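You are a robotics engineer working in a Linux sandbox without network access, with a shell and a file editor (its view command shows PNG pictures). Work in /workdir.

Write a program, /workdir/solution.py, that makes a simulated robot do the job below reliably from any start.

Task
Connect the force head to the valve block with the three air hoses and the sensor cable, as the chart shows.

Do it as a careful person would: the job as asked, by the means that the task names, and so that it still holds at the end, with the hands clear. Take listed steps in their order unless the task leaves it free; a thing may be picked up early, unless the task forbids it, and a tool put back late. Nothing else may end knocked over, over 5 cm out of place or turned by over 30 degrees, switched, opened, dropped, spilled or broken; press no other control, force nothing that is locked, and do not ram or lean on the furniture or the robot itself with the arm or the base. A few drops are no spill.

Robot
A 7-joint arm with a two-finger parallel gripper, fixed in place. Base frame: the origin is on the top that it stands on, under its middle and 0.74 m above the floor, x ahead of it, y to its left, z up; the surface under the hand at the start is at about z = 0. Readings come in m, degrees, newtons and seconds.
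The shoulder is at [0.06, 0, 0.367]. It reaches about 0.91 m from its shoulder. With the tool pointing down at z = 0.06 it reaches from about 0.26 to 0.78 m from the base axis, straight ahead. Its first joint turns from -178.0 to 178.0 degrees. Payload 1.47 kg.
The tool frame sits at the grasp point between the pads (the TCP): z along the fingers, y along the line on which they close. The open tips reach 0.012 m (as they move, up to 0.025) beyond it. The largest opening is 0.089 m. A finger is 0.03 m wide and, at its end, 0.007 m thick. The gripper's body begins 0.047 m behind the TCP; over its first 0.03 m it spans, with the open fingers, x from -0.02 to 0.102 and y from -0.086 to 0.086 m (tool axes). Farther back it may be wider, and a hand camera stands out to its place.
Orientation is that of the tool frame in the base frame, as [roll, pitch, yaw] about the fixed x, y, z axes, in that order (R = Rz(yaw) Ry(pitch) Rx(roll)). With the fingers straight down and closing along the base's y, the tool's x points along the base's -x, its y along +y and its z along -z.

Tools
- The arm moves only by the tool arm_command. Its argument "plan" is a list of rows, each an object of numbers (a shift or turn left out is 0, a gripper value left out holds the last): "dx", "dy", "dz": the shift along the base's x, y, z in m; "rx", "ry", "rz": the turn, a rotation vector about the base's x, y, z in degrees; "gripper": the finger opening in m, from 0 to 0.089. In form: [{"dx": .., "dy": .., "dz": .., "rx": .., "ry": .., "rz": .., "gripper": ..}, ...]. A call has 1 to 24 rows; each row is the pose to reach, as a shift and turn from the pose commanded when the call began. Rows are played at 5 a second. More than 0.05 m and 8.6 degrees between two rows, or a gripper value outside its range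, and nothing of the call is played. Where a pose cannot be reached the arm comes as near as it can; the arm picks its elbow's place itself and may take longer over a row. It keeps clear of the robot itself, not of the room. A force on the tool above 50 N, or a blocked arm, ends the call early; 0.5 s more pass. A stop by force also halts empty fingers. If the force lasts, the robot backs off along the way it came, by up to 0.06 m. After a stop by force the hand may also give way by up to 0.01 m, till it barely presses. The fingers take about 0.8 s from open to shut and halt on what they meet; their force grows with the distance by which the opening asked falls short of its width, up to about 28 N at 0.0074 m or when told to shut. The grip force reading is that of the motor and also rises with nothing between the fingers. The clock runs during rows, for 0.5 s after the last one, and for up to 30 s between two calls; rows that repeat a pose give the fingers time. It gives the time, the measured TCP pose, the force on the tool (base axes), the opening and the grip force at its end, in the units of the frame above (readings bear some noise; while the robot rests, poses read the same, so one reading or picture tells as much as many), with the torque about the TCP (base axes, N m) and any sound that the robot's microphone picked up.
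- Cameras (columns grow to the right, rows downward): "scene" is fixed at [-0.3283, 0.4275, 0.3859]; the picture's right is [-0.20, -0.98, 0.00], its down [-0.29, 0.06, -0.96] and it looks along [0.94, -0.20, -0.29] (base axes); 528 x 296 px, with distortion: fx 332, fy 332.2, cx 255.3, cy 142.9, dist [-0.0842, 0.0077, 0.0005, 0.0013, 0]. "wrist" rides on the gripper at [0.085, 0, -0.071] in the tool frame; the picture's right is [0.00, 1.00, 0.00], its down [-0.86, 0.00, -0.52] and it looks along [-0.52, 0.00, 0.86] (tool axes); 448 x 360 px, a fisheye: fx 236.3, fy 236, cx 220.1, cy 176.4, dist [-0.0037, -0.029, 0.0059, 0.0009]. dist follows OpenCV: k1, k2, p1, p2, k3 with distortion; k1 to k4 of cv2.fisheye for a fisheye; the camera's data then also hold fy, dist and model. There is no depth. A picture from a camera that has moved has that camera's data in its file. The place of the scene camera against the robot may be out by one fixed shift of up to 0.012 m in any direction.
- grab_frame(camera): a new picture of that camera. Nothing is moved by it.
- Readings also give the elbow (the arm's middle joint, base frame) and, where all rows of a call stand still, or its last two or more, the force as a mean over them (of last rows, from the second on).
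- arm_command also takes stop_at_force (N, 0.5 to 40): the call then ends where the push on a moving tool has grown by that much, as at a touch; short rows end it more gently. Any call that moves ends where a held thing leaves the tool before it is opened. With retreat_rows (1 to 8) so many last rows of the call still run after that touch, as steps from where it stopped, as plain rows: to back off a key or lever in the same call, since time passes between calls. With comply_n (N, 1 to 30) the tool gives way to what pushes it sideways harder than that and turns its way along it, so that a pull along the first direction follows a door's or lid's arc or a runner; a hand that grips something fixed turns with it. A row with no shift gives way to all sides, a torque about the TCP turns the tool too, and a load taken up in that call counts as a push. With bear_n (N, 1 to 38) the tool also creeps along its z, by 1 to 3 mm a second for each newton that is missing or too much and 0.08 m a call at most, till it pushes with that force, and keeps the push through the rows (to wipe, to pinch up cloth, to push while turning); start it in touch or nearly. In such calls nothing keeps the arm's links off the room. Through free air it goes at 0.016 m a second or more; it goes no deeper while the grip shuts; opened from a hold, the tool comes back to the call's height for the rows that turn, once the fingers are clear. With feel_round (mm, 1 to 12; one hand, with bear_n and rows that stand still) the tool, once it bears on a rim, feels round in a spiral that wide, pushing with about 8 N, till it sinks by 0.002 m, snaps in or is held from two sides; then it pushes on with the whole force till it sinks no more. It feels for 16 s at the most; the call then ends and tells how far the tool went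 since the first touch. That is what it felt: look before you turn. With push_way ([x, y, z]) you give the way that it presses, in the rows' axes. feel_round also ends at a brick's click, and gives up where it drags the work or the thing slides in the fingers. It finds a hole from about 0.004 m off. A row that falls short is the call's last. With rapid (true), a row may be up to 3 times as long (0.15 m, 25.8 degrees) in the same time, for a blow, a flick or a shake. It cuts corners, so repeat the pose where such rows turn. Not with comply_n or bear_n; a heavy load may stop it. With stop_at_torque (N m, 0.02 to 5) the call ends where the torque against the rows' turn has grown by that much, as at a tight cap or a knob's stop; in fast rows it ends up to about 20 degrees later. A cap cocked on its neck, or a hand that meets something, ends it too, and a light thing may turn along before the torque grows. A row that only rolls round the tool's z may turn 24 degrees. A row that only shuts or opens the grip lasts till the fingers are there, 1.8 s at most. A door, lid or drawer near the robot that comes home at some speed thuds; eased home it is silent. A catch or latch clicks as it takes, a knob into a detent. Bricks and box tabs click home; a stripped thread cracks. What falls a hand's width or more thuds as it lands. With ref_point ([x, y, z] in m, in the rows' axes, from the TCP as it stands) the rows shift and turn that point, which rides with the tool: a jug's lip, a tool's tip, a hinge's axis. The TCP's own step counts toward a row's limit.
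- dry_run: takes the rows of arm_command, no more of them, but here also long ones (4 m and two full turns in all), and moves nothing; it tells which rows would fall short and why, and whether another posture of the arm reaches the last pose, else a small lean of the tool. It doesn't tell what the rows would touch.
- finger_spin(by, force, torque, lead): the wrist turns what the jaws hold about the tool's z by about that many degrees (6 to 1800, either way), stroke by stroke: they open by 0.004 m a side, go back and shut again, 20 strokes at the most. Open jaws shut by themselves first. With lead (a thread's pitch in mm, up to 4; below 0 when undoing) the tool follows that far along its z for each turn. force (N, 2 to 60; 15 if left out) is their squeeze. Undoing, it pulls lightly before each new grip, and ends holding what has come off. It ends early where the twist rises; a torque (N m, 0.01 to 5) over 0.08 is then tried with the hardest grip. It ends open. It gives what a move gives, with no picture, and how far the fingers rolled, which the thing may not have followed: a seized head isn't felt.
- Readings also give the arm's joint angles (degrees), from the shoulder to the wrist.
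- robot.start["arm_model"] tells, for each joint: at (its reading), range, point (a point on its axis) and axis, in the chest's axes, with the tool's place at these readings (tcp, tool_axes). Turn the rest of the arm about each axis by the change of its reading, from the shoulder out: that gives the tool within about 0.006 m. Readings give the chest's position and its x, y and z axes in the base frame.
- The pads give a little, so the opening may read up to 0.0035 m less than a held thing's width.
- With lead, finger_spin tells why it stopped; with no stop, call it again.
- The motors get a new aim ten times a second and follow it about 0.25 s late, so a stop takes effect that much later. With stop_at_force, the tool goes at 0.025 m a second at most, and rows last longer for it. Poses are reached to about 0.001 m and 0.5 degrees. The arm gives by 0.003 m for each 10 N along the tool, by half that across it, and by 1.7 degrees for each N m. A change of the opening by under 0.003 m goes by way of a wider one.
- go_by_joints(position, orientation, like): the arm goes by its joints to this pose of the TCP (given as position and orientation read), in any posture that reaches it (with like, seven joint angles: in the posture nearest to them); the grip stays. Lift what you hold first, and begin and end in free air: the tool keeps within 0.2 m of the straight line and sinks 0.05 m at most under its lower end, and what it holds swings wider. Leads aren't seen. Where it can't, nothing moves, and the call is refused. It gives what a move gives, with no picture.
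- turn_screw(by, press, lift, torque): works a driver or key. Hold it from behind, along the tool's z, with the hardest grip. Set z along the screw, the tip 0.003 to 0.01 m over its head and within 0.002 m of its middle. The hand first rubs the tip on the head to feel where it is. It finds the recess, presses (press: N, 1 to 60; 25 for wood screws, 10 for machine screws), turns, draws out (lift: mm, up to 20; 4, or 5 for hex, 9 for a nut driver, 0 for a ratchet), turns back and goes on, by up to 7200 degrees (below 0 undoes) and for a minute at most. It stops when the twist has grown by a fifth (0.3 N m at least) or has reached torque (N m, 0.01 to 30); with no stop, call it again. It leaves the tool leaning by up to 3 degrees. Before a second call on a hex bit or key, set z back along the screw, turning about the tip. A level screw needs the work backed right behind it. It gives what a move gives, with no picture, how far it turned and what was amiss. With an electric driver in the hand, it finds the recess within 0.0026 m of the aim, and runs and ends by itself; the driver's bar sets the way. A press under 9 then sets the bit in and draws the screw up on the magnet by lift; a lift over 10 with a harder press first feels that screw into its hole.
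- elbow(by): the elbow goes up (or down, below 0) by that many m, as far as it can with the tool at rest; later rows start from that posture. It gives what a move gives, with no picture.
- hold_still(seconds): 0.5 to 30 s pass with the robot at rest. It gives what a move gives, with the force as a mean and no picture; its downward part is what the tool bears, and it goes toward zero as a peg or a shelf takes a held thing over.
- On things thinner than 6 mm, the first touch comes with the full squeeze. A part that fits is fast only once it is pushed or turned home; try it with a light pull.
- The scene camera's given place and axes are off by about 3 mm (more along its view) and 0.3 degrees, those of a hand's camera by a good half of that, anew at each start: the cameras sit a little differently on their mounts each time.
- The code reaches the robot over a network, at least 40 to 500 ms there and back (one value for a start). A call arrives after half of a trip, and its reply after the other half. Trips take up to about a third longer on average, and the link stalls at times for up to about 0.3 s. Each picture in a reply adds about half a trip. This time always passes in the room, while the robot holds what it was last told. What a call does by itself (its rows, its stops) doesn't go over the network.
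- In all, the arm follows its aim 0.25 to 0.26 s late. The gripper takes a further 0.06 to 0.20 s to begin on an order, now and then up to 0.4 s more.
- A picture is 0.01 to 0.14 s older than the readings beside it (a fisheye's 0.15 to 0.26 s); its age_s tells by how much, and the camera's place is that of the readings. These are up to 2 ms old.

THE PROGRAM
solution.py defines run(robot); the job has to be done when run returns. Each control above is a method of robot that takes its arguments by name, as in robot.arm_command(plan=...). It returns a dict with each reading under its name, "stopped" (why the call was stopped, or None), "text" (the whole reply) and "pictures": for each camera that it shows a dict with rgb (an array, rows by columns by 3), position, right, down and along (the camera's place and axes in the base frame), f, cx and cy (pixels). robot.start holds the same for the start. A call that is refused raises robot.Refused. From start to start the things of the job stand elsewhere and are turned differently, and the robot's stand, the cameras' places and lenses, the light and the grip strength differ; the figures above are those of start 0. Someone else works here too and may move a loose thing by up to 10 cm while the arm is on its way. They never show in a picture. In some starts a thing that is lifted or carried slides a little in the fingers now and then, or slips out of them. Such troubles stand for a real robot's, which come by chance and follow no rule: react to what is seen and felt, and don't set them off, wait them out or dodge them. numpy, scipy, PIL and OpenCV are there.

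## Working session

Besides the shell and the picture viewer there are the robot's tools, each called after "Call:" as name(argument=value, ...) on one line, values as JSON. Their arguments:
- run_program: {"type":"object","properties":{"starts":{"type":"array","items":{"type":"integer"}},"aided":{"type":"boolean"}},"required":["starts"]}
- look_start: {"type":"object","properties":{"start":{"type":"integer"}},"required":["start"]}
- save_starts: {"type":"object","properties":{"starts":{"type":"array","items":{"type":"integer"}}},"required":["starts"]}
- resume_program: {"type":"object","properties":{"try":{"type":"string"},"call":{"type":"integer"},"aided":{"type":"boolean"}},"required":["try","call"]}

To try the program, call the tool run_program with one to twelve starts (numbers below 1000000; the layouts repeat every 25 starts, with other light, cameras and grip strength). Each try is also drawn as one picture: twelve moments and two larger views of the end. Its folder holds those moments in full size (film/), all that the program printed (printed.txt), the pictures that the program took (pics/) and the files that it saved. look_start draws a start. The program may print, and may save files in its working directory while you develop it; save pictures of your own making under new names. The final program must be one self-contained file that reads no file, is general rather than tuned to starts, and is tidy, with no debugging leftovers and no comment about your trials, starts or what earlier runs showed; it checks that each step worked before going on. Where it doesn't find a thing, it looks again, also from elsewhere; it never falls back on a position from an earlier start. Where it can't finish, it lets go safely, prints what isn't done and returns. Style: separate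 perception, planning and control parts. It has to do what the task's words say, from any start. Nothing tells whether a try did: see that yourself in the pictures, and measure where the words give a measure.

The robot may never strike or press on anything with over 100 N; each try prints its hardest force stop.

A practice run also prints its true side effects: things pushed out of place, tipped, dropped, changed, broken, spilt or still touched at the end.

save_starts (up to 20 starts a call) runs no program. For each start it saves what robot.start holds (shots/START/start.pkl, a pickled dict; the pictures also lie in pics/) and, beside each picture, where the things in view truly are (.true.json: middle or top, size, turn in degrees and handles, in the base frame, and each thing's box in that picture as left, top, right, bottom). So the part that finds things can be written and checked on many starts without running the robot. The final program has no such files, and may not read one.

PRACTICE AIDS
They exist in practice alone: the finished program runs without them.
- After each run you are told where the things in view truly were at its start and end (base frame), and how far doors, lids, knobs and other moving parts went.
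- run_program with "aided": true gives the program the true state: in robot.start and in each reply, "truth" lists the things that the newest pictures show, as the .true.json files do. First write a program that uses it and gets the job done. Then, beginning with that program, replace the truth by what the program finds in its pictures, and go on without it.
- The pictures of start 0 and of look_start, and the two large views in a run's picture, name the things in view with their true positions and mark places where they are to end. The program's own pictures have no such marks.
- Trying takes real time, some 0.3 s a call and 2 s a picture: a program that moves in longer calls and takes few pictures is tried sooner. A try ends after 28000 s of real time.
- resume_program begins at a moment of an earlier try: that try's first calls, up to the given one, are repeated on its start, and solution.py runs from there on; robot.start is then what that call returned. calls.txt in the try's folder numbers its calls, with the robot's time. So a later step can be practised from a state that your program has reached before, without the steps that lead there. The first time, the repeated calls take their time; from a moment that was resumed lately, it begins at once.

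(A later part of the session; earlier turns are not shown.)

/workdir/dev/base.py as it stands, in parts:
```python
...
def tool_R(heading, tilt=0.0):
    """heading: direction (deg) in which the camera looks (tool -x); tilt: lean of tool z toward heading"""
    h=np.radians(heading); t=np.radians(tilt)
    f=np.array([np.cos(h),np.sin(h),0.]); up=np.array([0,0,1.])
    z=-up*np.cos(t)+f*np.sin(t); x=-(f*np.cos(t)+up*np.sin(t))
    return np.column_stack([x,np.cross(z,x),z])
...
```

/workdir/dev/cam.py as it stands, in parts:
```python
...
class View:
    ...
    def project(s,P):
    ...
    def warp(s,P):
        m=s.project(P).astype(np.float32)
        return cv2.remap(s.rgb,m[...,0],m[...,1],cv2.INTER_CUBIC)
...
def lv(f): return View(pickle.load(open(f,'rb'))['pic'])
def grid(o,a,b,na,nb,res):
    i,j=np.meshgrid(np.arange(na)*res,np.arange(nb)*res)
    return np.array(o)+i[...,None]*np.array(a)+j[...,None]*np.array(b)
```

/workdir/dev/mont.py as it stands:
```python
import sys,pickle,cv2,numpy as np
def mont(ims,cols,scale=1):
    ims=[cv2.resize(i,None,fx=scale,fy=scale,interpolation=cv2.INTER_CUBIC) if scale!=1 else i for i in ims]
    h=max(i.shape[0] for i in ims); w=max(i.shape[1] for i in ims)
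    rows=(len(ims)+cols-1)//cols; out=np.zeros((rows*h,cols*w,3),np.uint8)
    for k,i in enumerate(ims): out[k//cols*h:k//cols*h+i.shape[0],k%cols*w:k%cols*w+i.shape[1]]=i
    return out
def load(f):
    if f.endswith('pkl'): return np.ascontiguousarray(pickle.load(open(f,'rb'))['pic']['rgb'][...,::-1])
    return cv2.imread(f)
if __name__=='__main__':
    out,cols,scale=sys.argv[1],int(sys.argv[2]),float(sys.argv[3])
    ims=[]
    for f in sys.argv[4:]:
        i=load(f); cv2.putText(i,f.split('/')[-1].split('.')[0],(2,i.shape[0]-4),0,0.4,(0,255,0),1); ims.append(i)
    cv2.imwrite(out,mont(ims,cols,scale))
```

View /workdir/tmp/a.png

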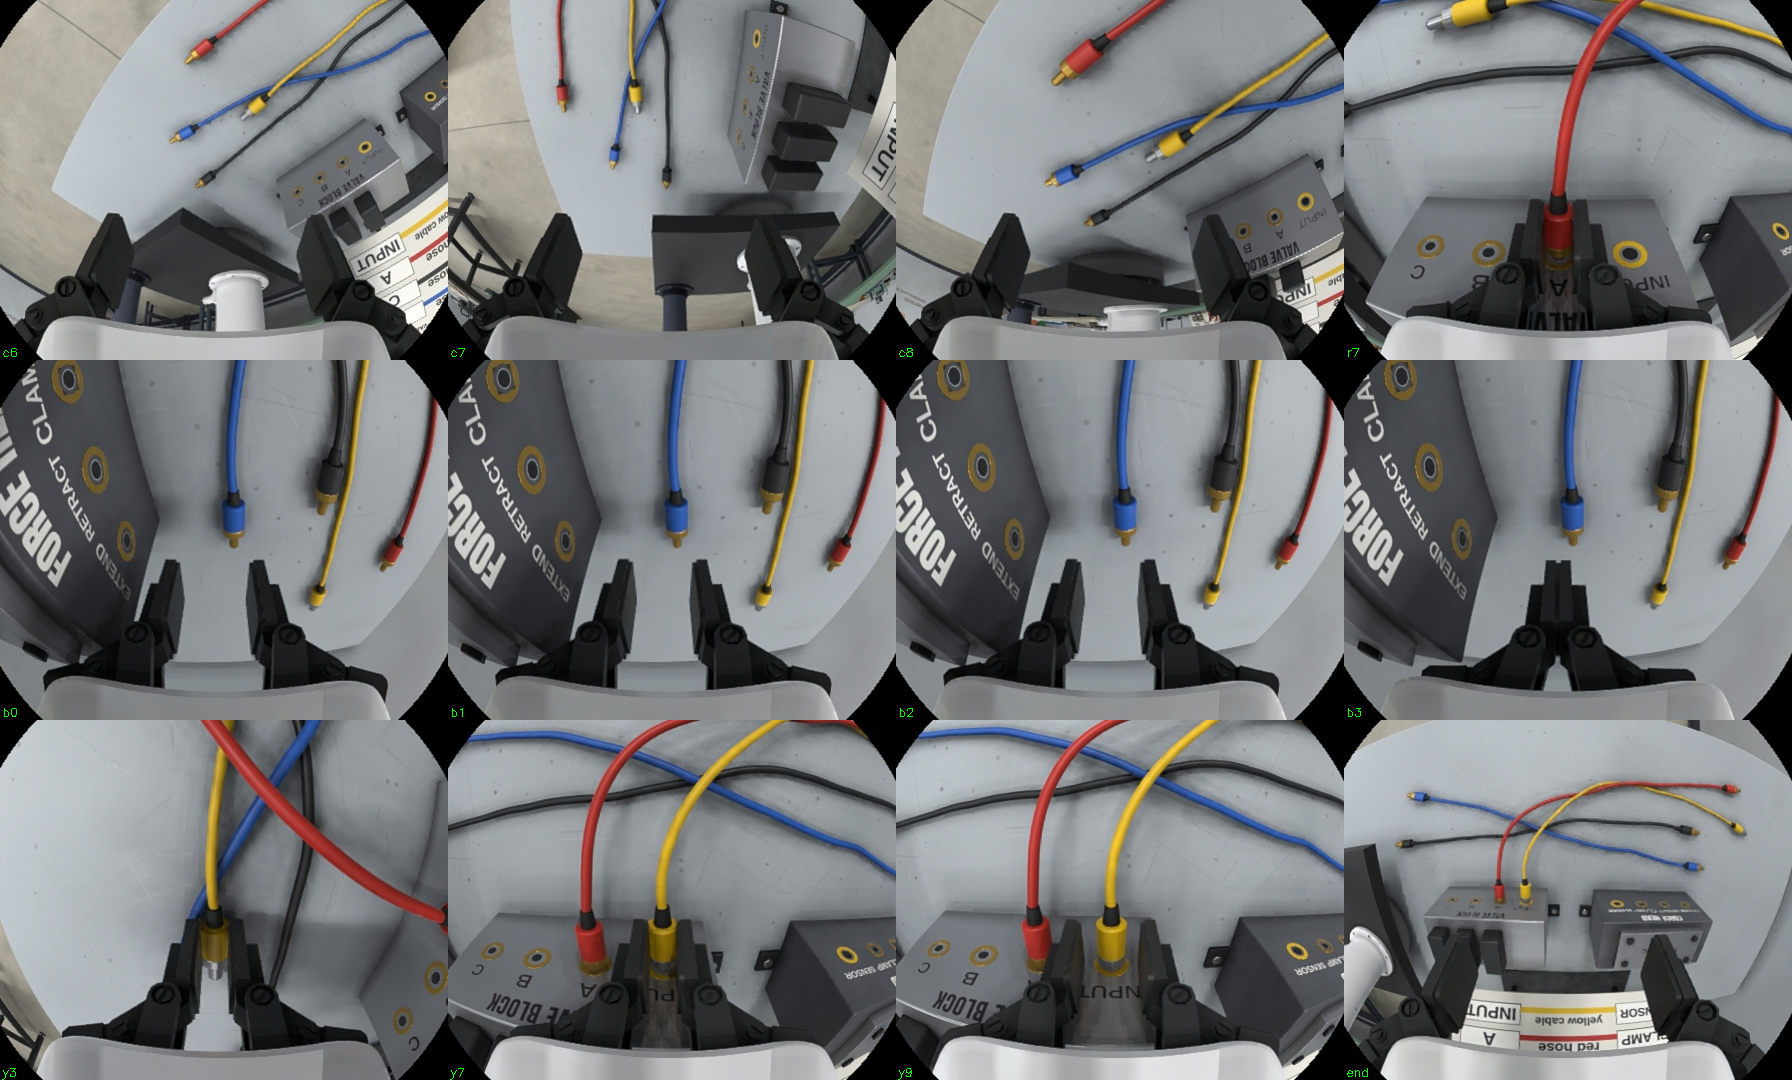

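```bash
cd /workdir; cat > dev/ba_test.py <<'EOF'
import sys; sys.path.insert(0,'dev')
from cam import *
from scipy.optimize import least_squares
from scipy.spatial.transform import Rotation as Rot
import copy
np.set_printoptions(precision=4,suppress=True,linewidth=150)
V=[lv(f'runs/006_start0/c{i}.pkl') for i in range(9)]+[lv(f'runs/004_start0/v{i}.pkl') for i in (3,4,5,6,7,8)]
def ports(b):
    u=np.array([np.cos(b[2]),np.sin(b[2]),0]); return np.array([b[0],b[1],b[3]])+np.outer(np.arange(4)-1.5,u)*b[4],u
def corr(v,c):
    w=copy.copy(v); w.o=v.o+v.R@c[:3]; w.R=v.R@Rot.from_rotvec(c[3:6]).as_matrix(); return w
res=0.0004; n=30
yy,xx=np.mgrid[-n:n+1,-n:n+1]*res; r=np.hypot(xx,yy)
T=cv2.GaussianBlur(((r>0.0062)&(r<0.0105)).astype(np.float32),(0,0),1.5)
def meas(v,p,u):
    m=n+20
    G=grid(p-u*m*res+[0,0,m*res],u,[0,0,-1],2*m+1,2*m+1,res); uv=v.project(G)
    if uv.min()<2 or uv[...,0].max()>445 or uv[...,1].max()>315: return None
    im=v.warp(G).astype(np.float32)+4
    y=((im[...,0]+im[...,1])/2-im[...,2])/im.sum(-1)
    s=cv2.matchTemplate(y,T,cv2.TM_CCOEFF_NORMED); j,i=np.unravel_index(s.argmax(),s.shape)
    if s.max()<0.8 or min(i,j)==0 or max(i,j)==40: return None
    di=0.5*(s[j,i-1]-s[j,i+1])/(s[j,i-1]-2*s[j,i]+s[j,i+1]); dj=0.5*(s[j-1,i]-s[j+1,i])/(s[j-1,i]-2*s[j,i]+s[j+1,i])
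    return v.project(p+u*(i+di-20)*res-np.array([0,0,1])*(j+dj-20)*res),s.max()
x=np.r_[np.zeros(6),0.338,0.1057,0,0.055,0.042,0.609,0.1057,0,0.055,0.042]
for it in range(3):
    obs=[]
    for k,v in enumerate(V):
        w=corr(v,x)
        for b in range(2):
            P,u=ports(x[6+5*b:11+5*b])
            for j,p in enumerate(P):
                m=meas(w,p,u)
                if m: obs.append((k,b,j,m[0],m[1]))
    def f(x): 
        W=[corr(v,x) for v in V]
        return np.r_[np.concatenate([W[k].project(ports(x[6+5*b:11+5*b])[0][j])-uv for k,b,j,uv,_ in obs])/0.2,x[:3]/0.003,x[3:6]/0.005]
    s=least_squares(f,x,loss='soft_l1',x_scale=0.001); x=s.x
    print(len(obs),'rms px',np.sqrt(np.mean(s.fun[:-6]**2))*0.2); print(x[:3]*1000,np.degrees(x[3:6]),x[6:])
print('sd',np.sqrt(np.diag(np.linalg.inv(s.jac.T@s.jac)))*1000)
e=s.fun[:-6].reshape(-1,2)*0.2
for k in range(len(V)):
    I=[i for i,o in enumerate(obs) if o[0]==k]
    if I: print(k,len(I),e[I].mean(0).round(2),e[I].std(0).round(2),np.round([obs[i][4] for i in I],2))
np.save('tmp/cal0.npy',x)
W=[corr(v,x) for v in V]
ims=[w.warp(grid([-0.15,0.45,z],[1,0,0],[0,-1,0],600,700,0.001))[...,::-1] for w,z in ((W[6],0.1),(W[7],0.1),(W[5],0.1))]
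for im in ims:
    im=np.ascontiguousarray(im)
out=np.ascontiguousarray(np.hstack(ims))
for k in range(3):
    for g in range(50,600,100): cv2.line(out,(k*600+g,0),(k*600+g,700),(0,255,0),1)
for g in range(50,700,100): cv2.line(out,(0,g),(1800,g),(0,255,0),1)
cv2.imwrite('tmp/a.png',out)
EOF
python3 dev/ba_test.py
```

```text
64 rms px 0.3462988600818165
[ 2.6709 -0.5271  1.1818] [-0.1341 -0.0094 -0.0844] [ 0.3388  0.1052  0.0005  0.0555  0.0419  0.6088  0.1046 -0.0017  0.0551  0.0421]
64 rms px 0.3470611453773726
[ 2.6877 -0.5531  1.1953] [-0.134  -0.0088 -0.0832] [ 0.3388  0.1052  0.0006  0.0555  0.0419  0.6088  0.1046 -0.0015  0.0551  0.0421]
64 rms px 0.3467867004248354
[ 2.6895 -0.5444  1.2001] [-0.1314 -0.0089 -0.0834] [ 0.3388  0.1052  0.0006  0.0555  0.0419  0.6088  0.1046 -0.0015  0.0551  0.0421]
sd [0.1893 0.3244 0.2249 0.7226 0.7023 0.3937 0.149  0.171  1.7333 0.3154 0.0703 0.1498 0.2082 2.3638 0.3664 0.0824]
0 7 [-0.03 -0.02] [0.06 0.09] [0.88 0.91 0.92 0.86 0.89 0.86 0.83]
1 7 [-0.26 -0.03] [0.06 0.1 ] [0.97 0.97 0.97 0.96 0.83 0.87 0.82]
2 6 [0.01 0.01] [0.17 0.09] [0.91 0.89 0.95 0.95 0.97 0.96]
3 4 [0.04 0.05] [0.05 0.03] [0.97 0.97 0.97 0.84]
4 6 [ 0.1  -0.09] [0.06 0.04] [0.83 0.88 0.84 0.93 0.82 0.96]
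5 6 [0.3  0.17] [0.06 0.17] [0.84 0.87 0.89 0.83 0.86 0.83]
6 4 [0.14 0.05] [0.09 0.02] [0.9  0.91 0.93 0.81]
7 1 [ 0.11 -0.48] [0. 0.] [0.81]
8 3 [-0.37  0.13] [0.09 0.01] [0.97 0.96 0.94]
9 6 [0.32 0.04] [0.18 0.07] [0.97 0.97 0.97 0.97 0.83 0.88]
10 2 [-0.1 -0.2] [0.33 0.  ] [0.97 0.96]
11 2 [-0.15 -0.19] [0.1  0.05] [0.96 0.97]
12 6 [-1.19  0.08] [0.32 0.2 ] [0.9  0.88 0.95 0.95 0.96 0.96]
13 2 [-0.35  0.63] [0.18 0.01] [0.95 0.98]
14 2 [ 0.4  -0.42] [0.11 0.01] [0.89 0.98]
```

View /workdir/tmp/a.png

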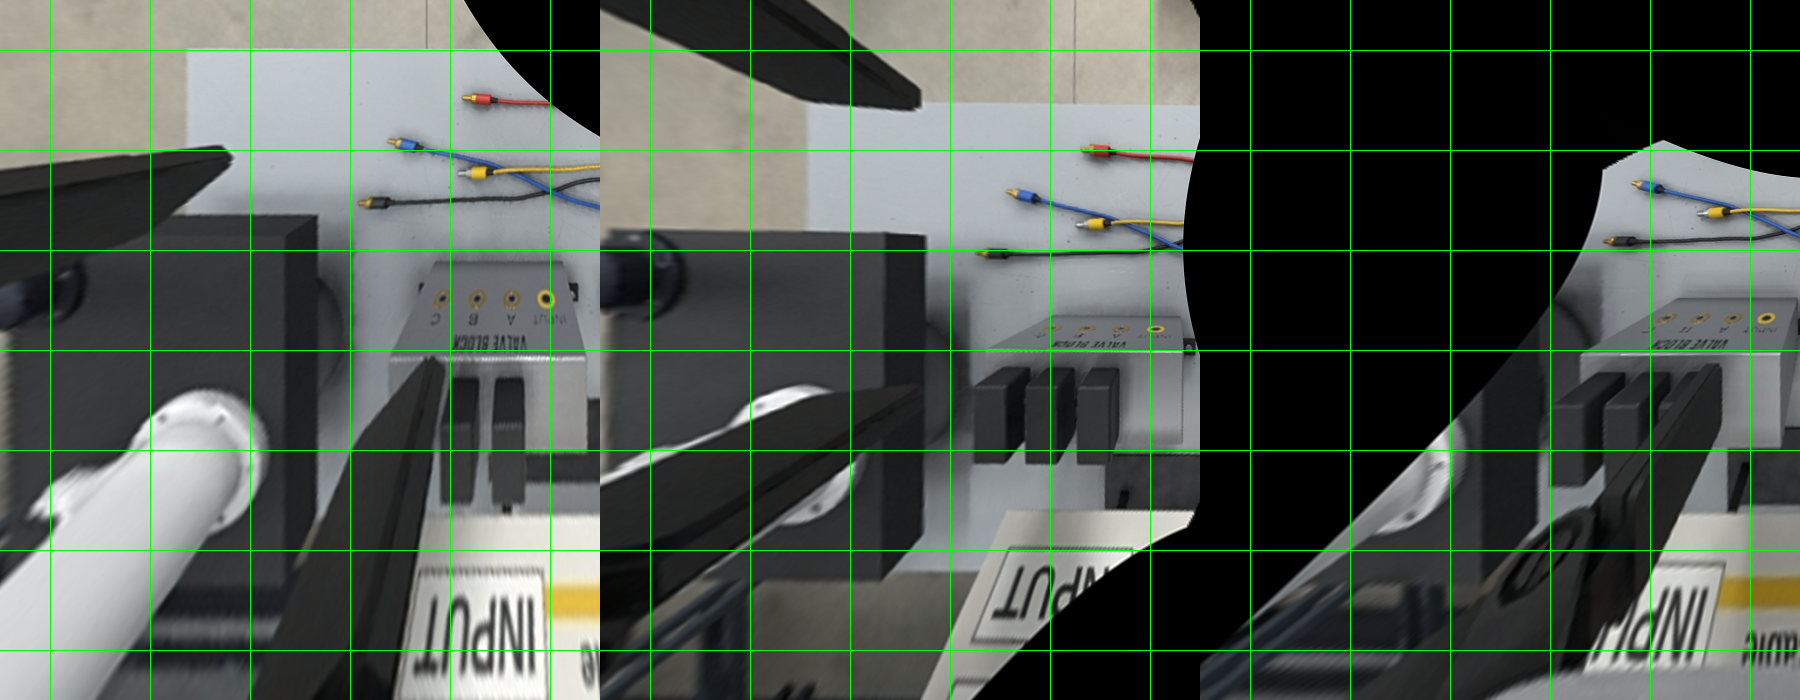

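```bash
mkdir -p /workdir/src && cd /workdir && cat > src/00_head.py <<'EOF'
"""Hook a force head up to a valve block with three air hoses and a sensor cable.

The program has four parts: geometry, perception (pictures to places), planning
(places to poses) and control (poses to robot calls).  Lengths are in metres and
angles in degrees.  A "lead" is a hose or the cable, with a plug at each end.
"""
from dataclasses import dataclass, field

import cv2
import numpy as np
from scipy import ndimage, optimize
from scipy.spatial.transform import Rotation

COLOURS = ("yellow", "red", "blue", "black")
UP = np.array([0.0, 0.0, 1.0])

# Sizes of the equipment.
SOCKET_PITCH = 0.042
SOCKET_HEIGHT = 0.055
RING_RADII = (0.0062, 0.0105)
BLOCK_HALF_LENGTH = 0.094
BLOCK_DEPTH = 0.095
BLOCK_HEIGHT = 0.11
HOSE_RADIUS = 0.003
HOSE_LENGTH = 0.47
PLUG_RADIUS = 0.0075
# Where each part of a plug ends, measured back from the tip of its nose.
NOSE_END, COLLAR_END, BODY_END, BOOT_END = 0.013, 0.019, 0.042, 0.053

# Sizes of the robot.
SHOULDER = np.array([0.06, 0.0, 0.367])
CAMERA_IN_TOOL = np.array([0.085, 0.0, -0.071])
CAMERA_LEAN = 31.1
FINGER_REACH = 0.025
FINGER_HALF_WIDTH = 0.015
FINGER_THICKNESS = 0.007
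WIDE_OPEN = 0.089

EOF
cat > src/10_geometry.py <<'EOF'

# ============================================================================
# Geometry
# ============================================================================

def direction(heading):
    """The level unit vector with this heading."""
    angle = np.radians(heading)
    return np.array([np.cos(angle), np.sin(angle), 0.0])


def heading_of(vector):
    return float(np.degrees(np.arctan2(vector[1], vector[0])))


def wrap(angle, about=0.0):
    """The same angle, within half a turn of `about`."""
    return (angle - about + 180.0) % 360.0 - 180.0 + about


def level(point, z=0.0):
    return np.array([point[0], point[1], z])


def plane_grid(corner, across, down, columns, rows):
    """A rows x columns array of points, one step `across` per column and `down` per row."""
    i, j = np.meshgrid(np.arange(columns), np.arange(rows))
    return corner + i[..., None] * np.asarray(across) + j[..., None] * np.asarray(down)


@dataclass
class Pose:
    """A pose of the tool.

    The hand's camera looks toward `heading`.  `tilt` leans the fingers from straight
    down toward the heading and `roll` leans them toward the left of it.  Headings are
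    not wrapped, so they also tell which way round the wrist turns.
    """
    position: np.ndarray
    heading: float
    tilt: float = 0.0
    roll: float = 0.0

    @property
    def axes(self):
        turn = Rotation.from_euler("ZXY", [self.heading, self.roll, -self.tilt], degrees=True)
        return turn.as_matrix() @ np.diag([-1.0, 1.0, -1.0])

    def at(self, position):
        return Pose(np.asarray(position, float), self.heading, self.tilt, self.roll)

    def shifted(self, shift):
        return self.at(self.position + shift)

    def raised_to(self, z):
        return self.at(level(self.position, z))

    def toward(self, other, share):
        def mix(a, b):
            return a + (b - a) * share
        return Pose(mix(self.position, other.position), mix(self.heading, other.heading),
                    mix(self.tilt, other.tilt), mix(self.roll, other.roll))


@dataclass
class Box:
    """An upright box: a footprint turned by `heading`, from height `low` to `high`."""
    centre: np.ndarray
    heading: float
    half_size: tuple
    low: float
    high: float

    def corners(self):
        along, across = direction(self.heading), direction(self.heading + 90)
        return np.array([level(self.centre, z) + a * self.half_size[0] * along
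                         + b * self.half_size[1] * across
                         for z in (self.low, self.high)
                         for a, b in ((-1, -1), (1, -1), (1, 1), (-1, 1))])

    def distance(self, points):
        """Distance of each point from the box; negative inside."""
        offset = points - self.centre
        beyond = np.stack([np.abs(offset @ direction(self.heading)) - self.half_size[0],
                           np.abs(offset @ direction(self.heading + 90)) - self.half_size[1],
                           np.maximum(self.low - points[..., 2], points[..., 2] - self.high)], -1)
        return np.linalg.norm(np.maximum(beyond, 0), axis=-1) + np.minimum(beyond.max(-1), 0)


ROBOT_PLATE = Box(np.array([-0.01, 0.04, 0.0]), 0.0, (0.146, 0.176), 0.068, 0.10)
ROBOT_FOOT = Box(np.array([0.0, 0.04, 0.0]), 0.0, (0.11, 0.11), 0.0, 0.07)


@dataclass
class Block:
    """A block with a row of four sockets; `inward` is the heading of a plug going in."""
    centre: np.ndarray
    inward: float

    @property
    def outward(self):
        return -direction(self.inward)

    @property
    def right(self):
        """To the right, for someone who faces the sockets."""
        return direction(self.inward - 90)

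    def socket(self, index):
        return self.centre + (index - 1.5) * SOCKET_PITCH * self.right

    def boxes(self):
        """The body, and the fittings on top of it, which stand back from the face."""
        middle = level(self.centre) - self.outward * BLOCK_DEPTH / 2
        return [Box(middle, self.inward, (BLOCK_DEPTH / 2, BLOCK_HALF_LENGTH), 0.0, BLOCK_HEIGHT),
                Box(middle - self.outward * 0.008, self.inward,
                    (BLOCK_DEPTH / 2 - 0.008, BLOCK_HALF_LENGTH), 0.0, BLOCK_HEIGHT + 0.032)]


class Bench:
    """The two blocks, and axes that run along them (u) and out from their faces (n)."""

    def __init__(self, blocks):
        self.blocks = blocks
        self.origin = level(np.mean([block.centre for block in blocks], axis=0))
        self.inward = float(np.mean([block.inward for block in blocks]))
        self.along = direction(self.inward + 90)
        self.outward = -direction(self.inward)
        self.obstacles = [box for block in blocks for box in block.boxes()]
        self.obstacles += [ROBOT_PLATE, ROBOT_FOOT]

    def point(self, u, n, z=0.0):
        return self.origin + u * self.along + n * self.outward + z * UP

    def u(self, points):
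        return (points - self.origin) @ self.along

    def n(self, points):
        return (points - self.origin) @ self.outward

EOF
cat > src/20_view.py <<'EOF'

# ============================================================================
# Perception
# ============================================================================

class View:
    """A picture of the hand's fisheye camera, white-balanced, with its place in space.

    `mount` is the error of the camera's mount: a shift and a rotation vector in the
    camera's own axes.
    """

    def __init__(self, picture, mount=np.zeros(6)):
        self.given_origin = np.array(picture["position"], float)
        axes = np.column_stack([picture["right"], picture["down"], picture["along"]])
        self.given_axes = Rotation.from_matrix(axes).as_matrix()
        self.focal = np.array([picture["f"], picture["fy"]])
        self.middle = np.array([picture["cx"], picture["cy"]])
        self.distortion = np.array(picture["dist"][:4], float)
        self.rgb = self._balanced(np.asarray(picture["rgb"], np.float32))
        self.remount(mount)

    def remount(self, mount):
        self.origin = self.given_origin + self.given_axes @ mount[:3]
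        self.axes = self.given_axes @ Rotation.from_rotvec(mount[3:6]).as_matrix()

    @staticmethod
    def _balanced(rgb):
        """Scale the colours so that the grey table reads about (1, 1, 1)."""
        rows, columns = rgb.shape[:2]
        pixels = rgb[:rows * 3 // 5:3, columns // 5:columns * 4 // 5:3].reshape(-1, 3) + 1
        grey = pixels[pixels.min(1) > 0.7 * pixels.max(1)]
        if len(grey) < 100:
            grey = pixels
        brightness = grey.sum(1)
        return rgb / np.median(grey[brightness >= np.median(brightness)], axis=0)

    def _stretch(self, angle):
        return np.polyval(np.r_[self.distortion[::-1], 1.0], angle ** 2)

    def project(self, points):
        local = (np.asarray(points) - self.origin) @ self.axes
        radius = np.hypot(local[..., 0], local[..., 1]) + 1e-12
        angle = np.minimum(np.arctan2(radius, local[..., 2]), 1.5)
        scale = angle * self._stretch(angle) / radius
        return local[..., :2] * scale[..., None] * self.focal + self.middle

    def rays(self, pixels):
        flat = (np.asarray(pixels, float) - self.middle) / self.focal
        radius = np.linalg.norm(flat, axis=-1, keepdims=True) + 1e-12
        angle = radius
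        for _ in range(8):
            angle = radius / self._stretch(angle)
        return np.concatenate([flat / radius * np.sin(angle), np.cos(angle)], -1) @ self.axes.T

    def at_height(self, pixels, z):
        rays = self.rays(pixels)
        return self.origin + rays * ((z - self.origin[2]) / rays[..., 2:])

    def sample(self, image, points, outside=0.0):
        """Values of an image of this view at a two-dimensional array of points."""
        where = self.project(points).astype(np.float32)
        return cv2.remap(image, where, None, cv2.INTER_LINEAR, borderValue=(outside,) * 3)

    def shows(self, points):
        """Which points lie inside the lens's circle and clear of the hand's body."""
        pixels = self.project(points)
        rows, columns = self.rgb.shape[:2]
        return ((pixels.min(-1) >= 1) & (pixels[..., 0] <= columns - 2)
                & (pixels[..., 1] <= rows * 0.86)
                & (np.linalg.norm((pixels - self.middle) / self.focal, axis=-1) < 0.98))


def peak_of(scores):
    """The highest score of a map and its (column, row), to a fraction of a cell.

    A peak on the map's edge is no peak: its place is None.
    """
    row, column = np.unravel_index(np.argmax(scores), scores.shape)
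    if not (0 < row < scores.shape[0] - 1 and 0 < column < scores.shape[1] - 1):
        return scores[row, column], None

    def offset(before, top, after):
        return 0.5 * (before - after) / min(before - 2 * top + after, -1e-9)
    return scores[row, column], np.array([column + offset(*scores[row, column - 1:column + 2]),
                                          row + offset(*scores[row - 1:row + 2, column])])

EOF
cat > src/21_sockets.py <<'EOF'

# ---- Sockets ---------------------------------------------------------------

def goldness(rgb):
    """How strongly pixels are brass or yellow, whatever their brightness."""
    return (rgb[..., :2].min(-1) - rgb[..., 2]) / (rgb.mean(-1) + 0.15)


def find_blocks(view):
    """The two blocks, roughly, from their rows of four golden rings; None if not seen."""
    cell, size = 0.002, 480
    corner = level(view.origin, SOCKET_HEIGHT) - cell * size / 2 * np.array([1, 1, 0])
    corner += 0.25 * level(view.axes[:, 2])
    grid = plane_grid(corner, (cell, 0, 0), (0, cell, 0), size, size)
    gold = view.sample(goldness(view.rgb), grid) * view.shows(grid)
    spots = cv2.GaussianBlur(gold, (0, 0), 2.5) - cv2.GaussianBlur(gold, (0, 0), 6.0)

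    def spots_at(shift):
        move = np.float32([[1, 0, -shift[0] / cell], [0, 1, -shift[1] / cell]])
        return cv2.warpAffine(spots, move, (size, size))

    headings = np.arange(0.0, 180.0, 3.0)
    scores = []
    for heading in headings:
        step = SOCKET_PITCH * direction(heading)
        rings = np.min([spots_at(k * step) for k in (-1.5, -0.5, 0.5, 1.5)], axis=0)
        gaps = np.max([spots_at(k * step) for k in (-1, 0, 1)], axis=0)
        scores.append(rings - np.maximum(gaps, 0))
    scores = np.array(scores)

    blocks = []
    for _ in range(2):
        turn, row, column = np.unravel_index(np.argmax(scores), scores.shape)
        if scores[turn, row, column] < 0.012:
            return None
        centre, inward = grid[row, column], headings[turn] + 90
        if direction(inward) @ (centre - view.origin) < 0:
            inward += 180
        blocks.append(Block(centre, wrap(inward, -90)))
        apart = np.linalg.norm(grid - centre, axis=-1)
        scores[:, (apart < 1.9 * BLOCK_HALF_LENGTH) | (apart > HOSE_LENGTH)] = 0
        scores[np.abs(wrap(2 * (headings - headings[turn]))) > 60] = 0
    return sorted(blocks, key=lambda block: np.linalg.norm(block.centre[:2]))


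def face_patch(view, image, block, centre, half_width, half_height, cell):
    """A square-on picture of the block's face around `centre`; None if it is out of view."""
    columns, rows = round(half_width / cell), round(half_height / cell)
    corner = centre + cell * (rows * UP - columns * block.right)
    grid = plane_grid(corner, cell * block.right, -cell * UP, 2 * columns + 1, 2 * rows + 1)
    return view.sample(image, grid) if view.shows(grid).all() else None


def measure_rings(view, block, slack):
    """Pixels of the block's ring centres, by socket index, sought within `slack`."""
    cell, half = 0.0004, 0.0124
    steps = np.arange(-round(half / cell), round(half / cell) + 1) * cell
    radius = np.hypot(*np.meshgrid(steps, steps))
    ring = ((radius > RING_RADII[0]) & (radius < RING_RADII[1])).astype(np.float32)
    ring = cv2.GaussianBlur(ring, (0, 0), 2.0)
    gold = goldness(view.rgb)
    found = {}
    for index in range(4):
        socket = block.socket(index)
        sight = view.origin - socket
        if np.linalg.norm(sight) > 0.4 or sight @ block.outward < 0.4 * np.linalg.norm(sight):
            continue
        patch = face_patch(view, gold, block, socket, half + slack, half + slack, cell)
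        if patch is None:
            continue
        scores = cv2.matchTemplate(patch, ring, cv2.TM_CCOEFF_NORMED)
        score, place = peak_of(scores)
        if score > 0.7 and place is not None:
            across, down = (place - (len(scores) - 1) / 2) * cell
            found[index] = view.project(socket + across * block.right - down * UP)
    return found


def calibrate(views, blocks):
    """Fit the blocks' places and the camera's mount to the rings seen in all views.

    Returns the blocks, the mount, and for each block how many rings agree with the fit.
    """
    def blocks_of(values):
        return [Block(part[:3], np.degrees(part[3])) for part in values[6:].reshape(-1, 4)]

    def misfits(values, sightings):
        fitted = blocks_of(values)
        for view in views:
            view.remount(values[:6])
        errors = [view.project(fitted[b].socket(index)) - pixel
                  for view, b, index, pixel in sightings]
        heights = [block.centre[2] - SOCKET_HEIGHT for block in fitted]
        return np.r_[np.ravel(errors) / 0.3, values[:3] / 0.002, values[3:6] / 0.003,
                     np.array(heights) / 0.003]

    values = np.concatenate([np.zeros(6)] + [np.r_[block.centre, np.radians(block.inward)]
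                                             for block in blocks])
    for slack in (0.014, 0.006, 0.003):
        misfits(values, [])
        sightings = [(view, b, index, pixel)
                     for view in views for b, block in enumerate(blocks_of(values))
                     for index, pixel in measure_rings(view, block, slack).items()]
        values = optimize.least_squares(misfits, values, args=(sightings,), loss="soft_l1",
                                        x_scale=0.001).x
    errors = misfits(values, sightings)[:2 * len(sightings)].reshape(-1, 2)
    agreeing = [s[1] for s, error in zip(sightings, errors) if np.linalg.norm(error) < 4]
    return blocks_of(values), values[:6], [agreeing.count(b) for b in range(len(blocks))]

EOF
cat > src/40_arm.py <<'EOF'

# ============================================================================
# Control
# ============================================================================

class Trouble(Exception):
    """A step did not work; the hand has to let go and look again."""


class Arm:
    """Moves the tool between poses and keeps track of the pose last commanded."""

    ROW_SHIFT, ROW_TURN, MOST_ROWS = 0.04, 8.0, 24

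    def __init__(self, robot):
        self.robot = robot
        self.reading = robot.start
        self.mount = np.zeros(6)
        self.pose = Pose(self.position, 0.0)
        self._adopt_measured_pose()

    @property
    def position(self):
        return np.array(self.reading["position"], float)

    @property
    def axes(self):
        return Rotation.from_euler("xyz", self.reading["orientation"], degrees=True).as_matrix()

    @property
    def force(self):
        return np.array(self.reading.get("mean force", self.reading["wrist_force"]), float)

    @property
    def width(self):
        return self.reading["width"]

    def _adopt_measured_pose(self):
        turn = Rotation.from_matrix(self.axes @ np.diag([-1.0, 1.0, -1.0]))
        heading, roll, pitch = turn.as_euler("ZXY", degrees=True)
        self.pose = Pose(self.position, wrap(heading, self.pose.heading), -pitch, roll)

    def _row(self, pose, opening):
        turn = Rotation.from_matrix(pose.axes @ self.pose.axes.T).as_rotvec(degrees=True)
        row = dict(zip(("dx", "dy", "dz", "rx", "ry", "rz"),
                       map(float, np.r_[pose.position - self.pose.position, turn])))
        if opening is not None:
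            row["gripper"] = float(opening)
        return row

    def _steps(self, goals, row_shift):
        steps, last = [], self.pose
        for goal in goals:
            turn = np.linalg.norm([goal.heading - last.heading, goal.tilt - last.tilt,
                                   goal.roll - last.roll])
            count = int(np.ceil(max(np.linalg.norm(goal.position - last.position) / row_shift,
                                    turn / self.ROW_TURN, 1)))
            steps += [last.toward(goal, k / count) for k in range(1, count + 1)]
            last = goal
        return steps

    def _play(self, steps, opening=None, **options):
        """One call.  Returns whether it ran to its end."""
        start, goal = self.pose, steps[-1]
        self.reading = self.robot.arm_command(
            plan=[self._row(step, opening) for step in steps], **options)
        stopped = self.reading["stopped"]
        if "commanded pose now lies on the row's line" in self.reading["text"]:
            line = goal.position - start.position
            share = (self.position - start.position) @ line / max(line @ line, 1e-12)
            self.pose = start.toward(goal, share)
        elif stopped or "commanded pose is now the measured" in self.reading["text"]:
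            self._adopt_measured_pose()
        else:
            self.pose = goal
        return not stopped

    def move(self, *goals, opening=None, rest=0, row_shift=ROW_SHIFT):
        """Go through free air by way of the goals, then stand still for `rest` rows."""
        steps = self._steps(goals, row_shift) + [goals[-1]] * rest
        while steps:
            count = self.MOST_ROWS
            while abs(steps[:count][-1].heading - self.pose.heading) > 170:
                count -= 1
            part, steps = steps[:count], steps[count:]
            if not self._play(part, opening):
                raise Trouble("a move was stopped: " + str(self.reading["stopped"]))
        if np.linalg.norm(self.position - self.pose.position) > 0.012:
            self._adopt_measured_pose()
            raise Trouble("the arm fell short of a pose")

    def creep(self, goal, force, row_shift=0.005):
        """Go slowly in a straight line till the push grows by `force`; True at a touch."""
        steps = self._steps([goal], row_shift)
        while steps:
            part, steps = steps[:self.MOST_ROWS], steps[self.MOST_ROWS:]
            if not self._play(part, stop_at_force=force):
                return True
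        return False

    def grip(self, opening):
        self._play([self.pose] * 3, opening)
        return self.width

    def unfold(self, pose):
        """Go to a pose by the joints, elbow up and with the wrist's range around it."""
        bearing = heading_of(pose.position - SHOULDER)
        posture = [bearing, -10, 0, 115, 0, 70, bearing - pose.heading - 180]
        orientation = Rotation.from_matrix(pose.axes).as_euler("xyz", degrees=True)
        self.reading = self.robot.go_by_joints(position=pose.position.tolist(),
                                               orientation=orientation.tolist(), like=posture)
        self.pose = pose
        if self.reading["stopped"]:
            self._adopt_measured_pose()

    def look(self):
        return View(self.robot.grab_frame(camera="wrist")["pictures"]["wrist"], self.mount)

EOF
cat > dev/survey_main.py <<'EOF'

def aim(target, heading, tilt, distance, above=0.0):
    pose = Pose(np.zeros(3), heading, tilt)
    lean = np.radians(tilt + CAMERA_LEAN - above)
    sight = np.sin(lean) * direction(heading) - np.cos(lean) * UP
    return pose.at(target - distance * sight - pose.axes @ CAMERA_IN_TOOL)

def run(robot):
    arm = Arm(robot)
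    park = np.array([0.38, 0.28, 0.42])
    arm.move(arm.pose.raised_to(0.43), arm.pose.at(park))
    arm.unfold(Pose(park, -75))
    print('q', arm.reading['joint angles'], arm.reading['position'])
    arm.move(Pose(np.array([0.42, 0.30, 0.25]), -75, 20), rest=2)
    views=[arm.look()]
    blocks = find_blocks(views[0]); print(blocks)
    bench = Bench(blocks)
    near, far = blocks
    for pose in [aim(near.centre, near.inward - 42, 12, 0.25), aim(near.centre, near.inward, 36, 0.19, 8),
                 aim(far.centre, far.inward, 36, 0.19, 8), aim(far.centre, far.inward + 42, 12, 0.25),
                 Pose(bench.point(0, 0.08, 0.17), bench.inward, 0)]:
        arm.move(pose, rest=3); views.append(arm.look()); print(pose.position.round(3), arm.reading['joint angles'])
    blocks, arm.mount, n = calibrate(views, blocks)
    print('CAL', [(b.centre.round(4).tolist(), round(b.inward,2)) for b in blocks], (arm.mount*1000).round(2), n)
    bench = Bench(blocks)
    arm.move(Pose(bench.point(0, 0.05, 0.42), bench.inward, 15), Pose(bench.point(0, -0.08, 0.50), bench.inward, 30), rest=2); arm.look(); print(arm.reading['joint angles'])
    arm.move(Pose(bench.point(0, 0.15, 0.30), bench.inward, 0), rest=2); arm.look(); print(arm.reading['joint angles'])
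    arm.move(Pose(bench.point(-0.17, 0.17, 0.2), bench.inward, 0), rest=2); arm.look(); print(arm.reading['joint angles'])
    arm.move(Pose(bench.point(0.17, 0.17, 0.2), bench.inward, 0), rest=2); arm.look(); print(arm.reading['joint angles'])
    for goal in [Pose(np.array([0.80,0.2,0.03]),0),Pose(np.array([0.7,0.2,0.03]),40),Pose(np.array([0.16,0.2,0.03]),-180)]:
        r=robot.dry_run(plan=[arm._row(goal.raised_to(0.15),None),arm._row(goal,None)]); print(r)
EOF
cat src/00_head.py src/10_geometry.py src/20_view.py src/21_sockets.py src/40_arm.py dev/survey_main.py > solution.py
python3 - <<'EOF'
import sys,pickle,time; sys.path.insert(0,'.'); sys.path.insert(0,'dev')
import solution as S, numpy as np
from base import tool_R
print(np.abs(S.Pose(np.zeros(3),-70,25).axes-tool_R(-70,25)).max(), S.Pose(np.zeros(3),0,0,20).axes[:,2])
for f in ['runs/004_start0/v1.pkl','runs/004_start0/v2.pkl']:
    t=time.time(); b=S.find_blocks(S.View(pickle.load(open(f,'rb'))['pic'])); print(b,time.time()-t)
V=[S.View(pickle.load(open(f'runs/006_start0/c{i}.pkl','rb'))['pic']) for i in range(9)]
t=time.time(); print(S.calibrate(V,b),time.time()-t)
EOF
```

```text
2.220446049250313e-16 [ 0.          0.34202014 -0.93969262]
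[Block(centre=array([0.33467212, 0.10503196, 0.055     ]), inward=np.float64(-90.0)), Block(centre=array([0.60867212, 0.10503196, 0.055     ]), inward=np.float64(-90.0))] 0.7992191314697266
[Block(centre=array([0.32955458, 0.09948484, 0.055     ]), inward=np.float64(-90.0)), Block(centre=array([0.61355458, 0.10148484, 0.055     ]), inward=np.float64(-90.0))] 0.6838150024414062
([Block(centre=array([0.33897902, 0.10506526, 0.05607631]), inward=np.float64(-89.9594305597541)), Block(centre=array([0.60861732, 0.10491209, 0.05593424]), inward=np.float64(-89.9875497515883))], array([ 0.00255273,  0.00021039,  0.00099893, -0.00150302,  0.00086012,
       -0.00173726]), [29, 22]) 1.7389235496520996
```

Call:
run_program(starts=[8,15])

```text
start 8: the program ran to its end; ended at 32 s after 25 calls; force stops 0; side effects: none; picture: runs/007_start8/film.png
truly, at the start (base frame, m): red air hose middle [0.365, 0.435, 0.004]; red coupling middle [0.571, 0.59, 0.007], turned 123.0 degrees; red coupling middle [0.159, 0.28, 0.007], turned 123.0 degrees; blue air hose middle [0.399, 0.383, 0.004]; blue coupling middle [0.613, 0.527, 0.008], turned 42.0 degrees; blue coupling middle [0.187, 0.236, 0.007], turned 115.0 degrees; yellow sensor cable middle [0.415, 0.263, 0.003]; yellow connector middle [0.552, 0.481, 0.013], turned 106.0 degrees; yellow connector middle [0.28, 0.043, 0.007], turned 146.0 degrees; black air hose middle [0.45, 0.296, 0.005]; black coupling middle [0.635, 0.476, 0.007], turned 124.0 degrees; black coupling middle [0.267, 0.115, 0.007], turned 140.0 degrees
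truly, at the end (base frame, m): red air hose middle [0.365, 0.435, 0.004]; red coupling middle [0.571, 0.59, 0.007], turned 123.0 degrees; red coupling middle [0.159, 0.28, 0.007], turned 123.0 degrees; blue air hose middle [0.399, 0.383, 0.004]; blue coupling middle [0.613, 0.527, 0.008], turned 42.0 degrees; blue coupling middle [0.187, 0.236, 0.007], turned 115.0 degrees; yellow sensor cable middle [0.415, 0.263, 0.003]; yellow connector middle [0.552, 0.481, 0.013], turned 106.0 degrees; yellow connector middle [0.28, 0.043, 0.007], turned 146.0 degrees; black air hose middle [0.45, 0.296, 0.005]; black coupling middle [0.635, 0.476, 0.007], turned 124.0 degrees; black coupling middle [0.267, 0.115, 0.007], turned 140.0 degrees
q [41.6, -10.5, -0.3, 112.9, -0.3, 77.8, -63.4] [0.3798, 0.2796, 0.4196]
[Block(centre=array([0.37476088, 0.09297275, 0.055     ]), inward=np.float64(-48.0)), Block(centre=array([0.57476088, 0.29497275, 0.055     ]), inward=np.float64(-45.0))]
[0.375 0.166 0.186] [34.9, -2.6, -2.1, 145.1, -14.4, 45.2, -46.3]
[0.34  0.132 0.145] [38.5, -2.3, 5.0, 158.2, -59.4, 42.7, -37.0]
[0.538 0.332 0.145] [41.8, 37.7, 4.6, 99.4, -49.2, 55.5, -56.0]
[0.502 0.299 0.186] [13.3, 19.6, 23.2, 121.3, -27.3, 33.9, -120.5]
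[0.42  0.252 0.17 ] [11.7, 10.1, 23.3, 134.6, -7.1, 36.3, -93.0]
CAL [([0.3783, 0.1033, 0.0567], np.float64(-45.05)), ([0.5694, 0.2938, 0.0565], np.float64(-45.06))] [ 0.04 -0.13  1.36 -1.94  3.4   0.05] [15, 17]
[7.3, -6.3, 20.6, 101.5, -27.2, 76.6, -102.5]
[18.0, -6.4, 26.1, 127.8, 3.2, 57.8, -92.8]
[28.4, -32.9, 23.7, 167.2, 17.9, 44.8, -99.4]
[27.3, 35.4, 24.2, 92.3, -16.8, 55.9, -78.1]
{'stopped': None, 'text': 'would fall short: row 1, 2 (row 1: the arm is stretched; short by 0.072 m and 8.0 degrees; no clear posture reaches the last pose from here; it does with the tool turned by [0.0, -30.0, 0.0] degrees about the base axes)', 'would fall short': 'row 1, 2 (row 1: the arm is stretched; short by 0.072 m and 8.0 degrees; no clear posture reaches the last pose from here; it does with the tool turned by [0.0, -30.0, 0.0] degrees about the base axes)', 'pictures': {}}
{'stopped': None, 'text': 'every row is in reach', 'every row is in reach': '', 'pictures': {}}
{'stopped': None, 'text': "would fall short: row 2 (row 2: the arm would meet the robot's body; short by 0.018 m and 0.0 degrees; no clear posture reaches the last pose from here; it does with the tool turned by [-11.0, 11.0, 0.0] degrees about the base axes)", 'would fall short': "row 2 (row 2: the arm would meet the robot's body; short by 0.018 m and 0.0 degrees; no clear posture reaches the last pose from here; it does with the tool turned by [-11.0, 11.0, 0.0] degrees about the base axes)", 'pictures': {}}

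start 15: the program ran to its end; ended at 43 s after 25 calls; force stops 0; side effects: none; picture: runs/007_start15/film.png
truly, at the start (base frame, m): red air hose middle [0.404, 0.309, 0.004]; red coupling middle [0.654, 0.37, 0.007], turned 102.0 degrees; red coupling middle [0.153, 0.248, 0.007], turned 101.0 degrees; blue air hose middle [0.556, 0.263, 0.007]; blue coupling middle [0.806, 0.311, 0.007], turned 79.0 degrees; blue coupling middle [0.32, 0.162, 0.008], turned -151.0 degrees; yellow sensor cable middle [0.58, 0.265, 0.003]; yellow connector middle [0.836, 0.251, 0.007], turned 87.0 degrees; yellow connector middle [0.325, 0.248, 0.007], turned 103.0 degrees; black air hose middle [0.567, 0.219, 0.004]; black coupling middle [0.825, 0.223, 0.007], turned 88.0 degrees; black coupling middle [0.31, 0.23, 0.007], turned 80.0 degrees
truly, at the end (base frame, m): red air hose middle [0.404, 0.309, 0.004]; red coupling middle [0.654, 0.37, 0.007], turned 102.0 degrees; red coupling middle [0.153, 0.248, 0.007], turned 101.0 degrees; blue air hose middle [0.556, 0.263, 0.007]; blue coupling middle [0.806, 0.311, 0.007], turned 79.0 degrees; blue coupling middle [0.32, 0.162, 0.008], turned -151.0 degrees; yellow sensor cable middle [0.58, 0.265, 0.003]; yellow connector middle [0.836, 0.251, 0.007], turned 87.0 degrees; yellow connector middle [0.325, 0.248, 0.007], turned 103.0 degrees; black air hose middle [0.567, 0.219, 0.004]; black coupling middle [0.825, 0.223, 0.007], turned 88.0 degrees; black coupling middle [0.31, 0.23, 0.007], turned 80.0 degrees
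q [39.5, -10.5, 1.4, 112.7, 0.3, 77.8, -64.2] [0.3804, 0.2793, 0.4206]
[Block(centre=array([0.33308392, 0.09585568, 0.055     ]), inward=np.float64(-90.0)), Block(centre=array([0.61108392, 0.09585568, 0.055     ]), inward=np.float64(-90.0))]
[0.382 0.15  0.186] [30.7, 0.4, -3.8, 140.7, -5.3, 50.4, -17.2]
[0.333 0.148 0.145] [44.3, 10.4, 0.1, 140.4, -29.2, 59.6, -23.9]
[0.611 0.148 0.145] [31.0, 44.8, -5.7, 85.8, -29.8, 69.8, -48.2]
[0.562 0.15  0.186] [12.5, 18.6, 7.5, 119.7, -21.9, 39.2, -95.6]
[0.472 0.176 0.17 ] [13.9, 10.9, 9.0, 132.8, -2.8, 36.5, -65.0]
CAL [([0.3386, 0.1048, 0.0556], np.float64(-90.11)), ([0.6091, 0.1049, 0.056], np.float64(-90.08))] [ 0.16 -0.03 -1.23 -0.83  6.33 -1.33] [18, 14]
[12.2, -6.6, 7.3, 98.5, -27.3, 98.0, -71.8]
[18.8, 4.4, 13.3, 116.1, -1.5, 59.6, -57.0]
[26.9, -7.8, 21.7, 147.8, 4.1, 39.5, -44.5]
[19.0, 42.8, 8.7, 77.6, -6.7, 60.0, -61.0]
{'stopped': None, 'text': 'would fall short: row 1, 2 (row 1: the arm is stretched; short by 0.059 m and 30.0 degrees; no clear posture reaches the last pose from here; it does with the tool turned by [0.0, -30.0, 0.0] degrees about the base axes)', 'would fall short': 'row 1, 2 (row 1: the arm is stretched; short by 0.059 m and 30.0 degrees; no clear posture reaches the last pose from here; it does with the tool turned by [0.0, -30.0, 0.0] degrees about the base axes)', 'pictures': {}}
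{'stopped': None, 'text': 'every row is in reach', 'every row is in reach': '', 'pictures': {}}
{'stopped': None, 'text': "would fall short: row 2 (row 2: the arm would meet the robot's body; short by 0.004 m and 0.0 degrees; no clear posture reaches the last pose from here; it does with the tool turned by [-11.0, 11.0, 0.0] degrees about the base axes)", 'would fall short': "row 2 (row 2: the arm would meet the robot's body; short by 0.004 m and 0.0 degrees; no clear posture reaches the last pose from here; it does with the tool turned by [-11.0, 11.0, 0.0] degrees about the base axes)", 'pictures': {}}
```

```bash
cd /workdir; python3 dev/mont.py tmp/a.png 5 0.9 $(ls runs/007_start8/pics/*wrist.png | tail -10) $(ls runs/007_start15/pics/*wrist.png | tail -10)
```

```text
(no output)
```

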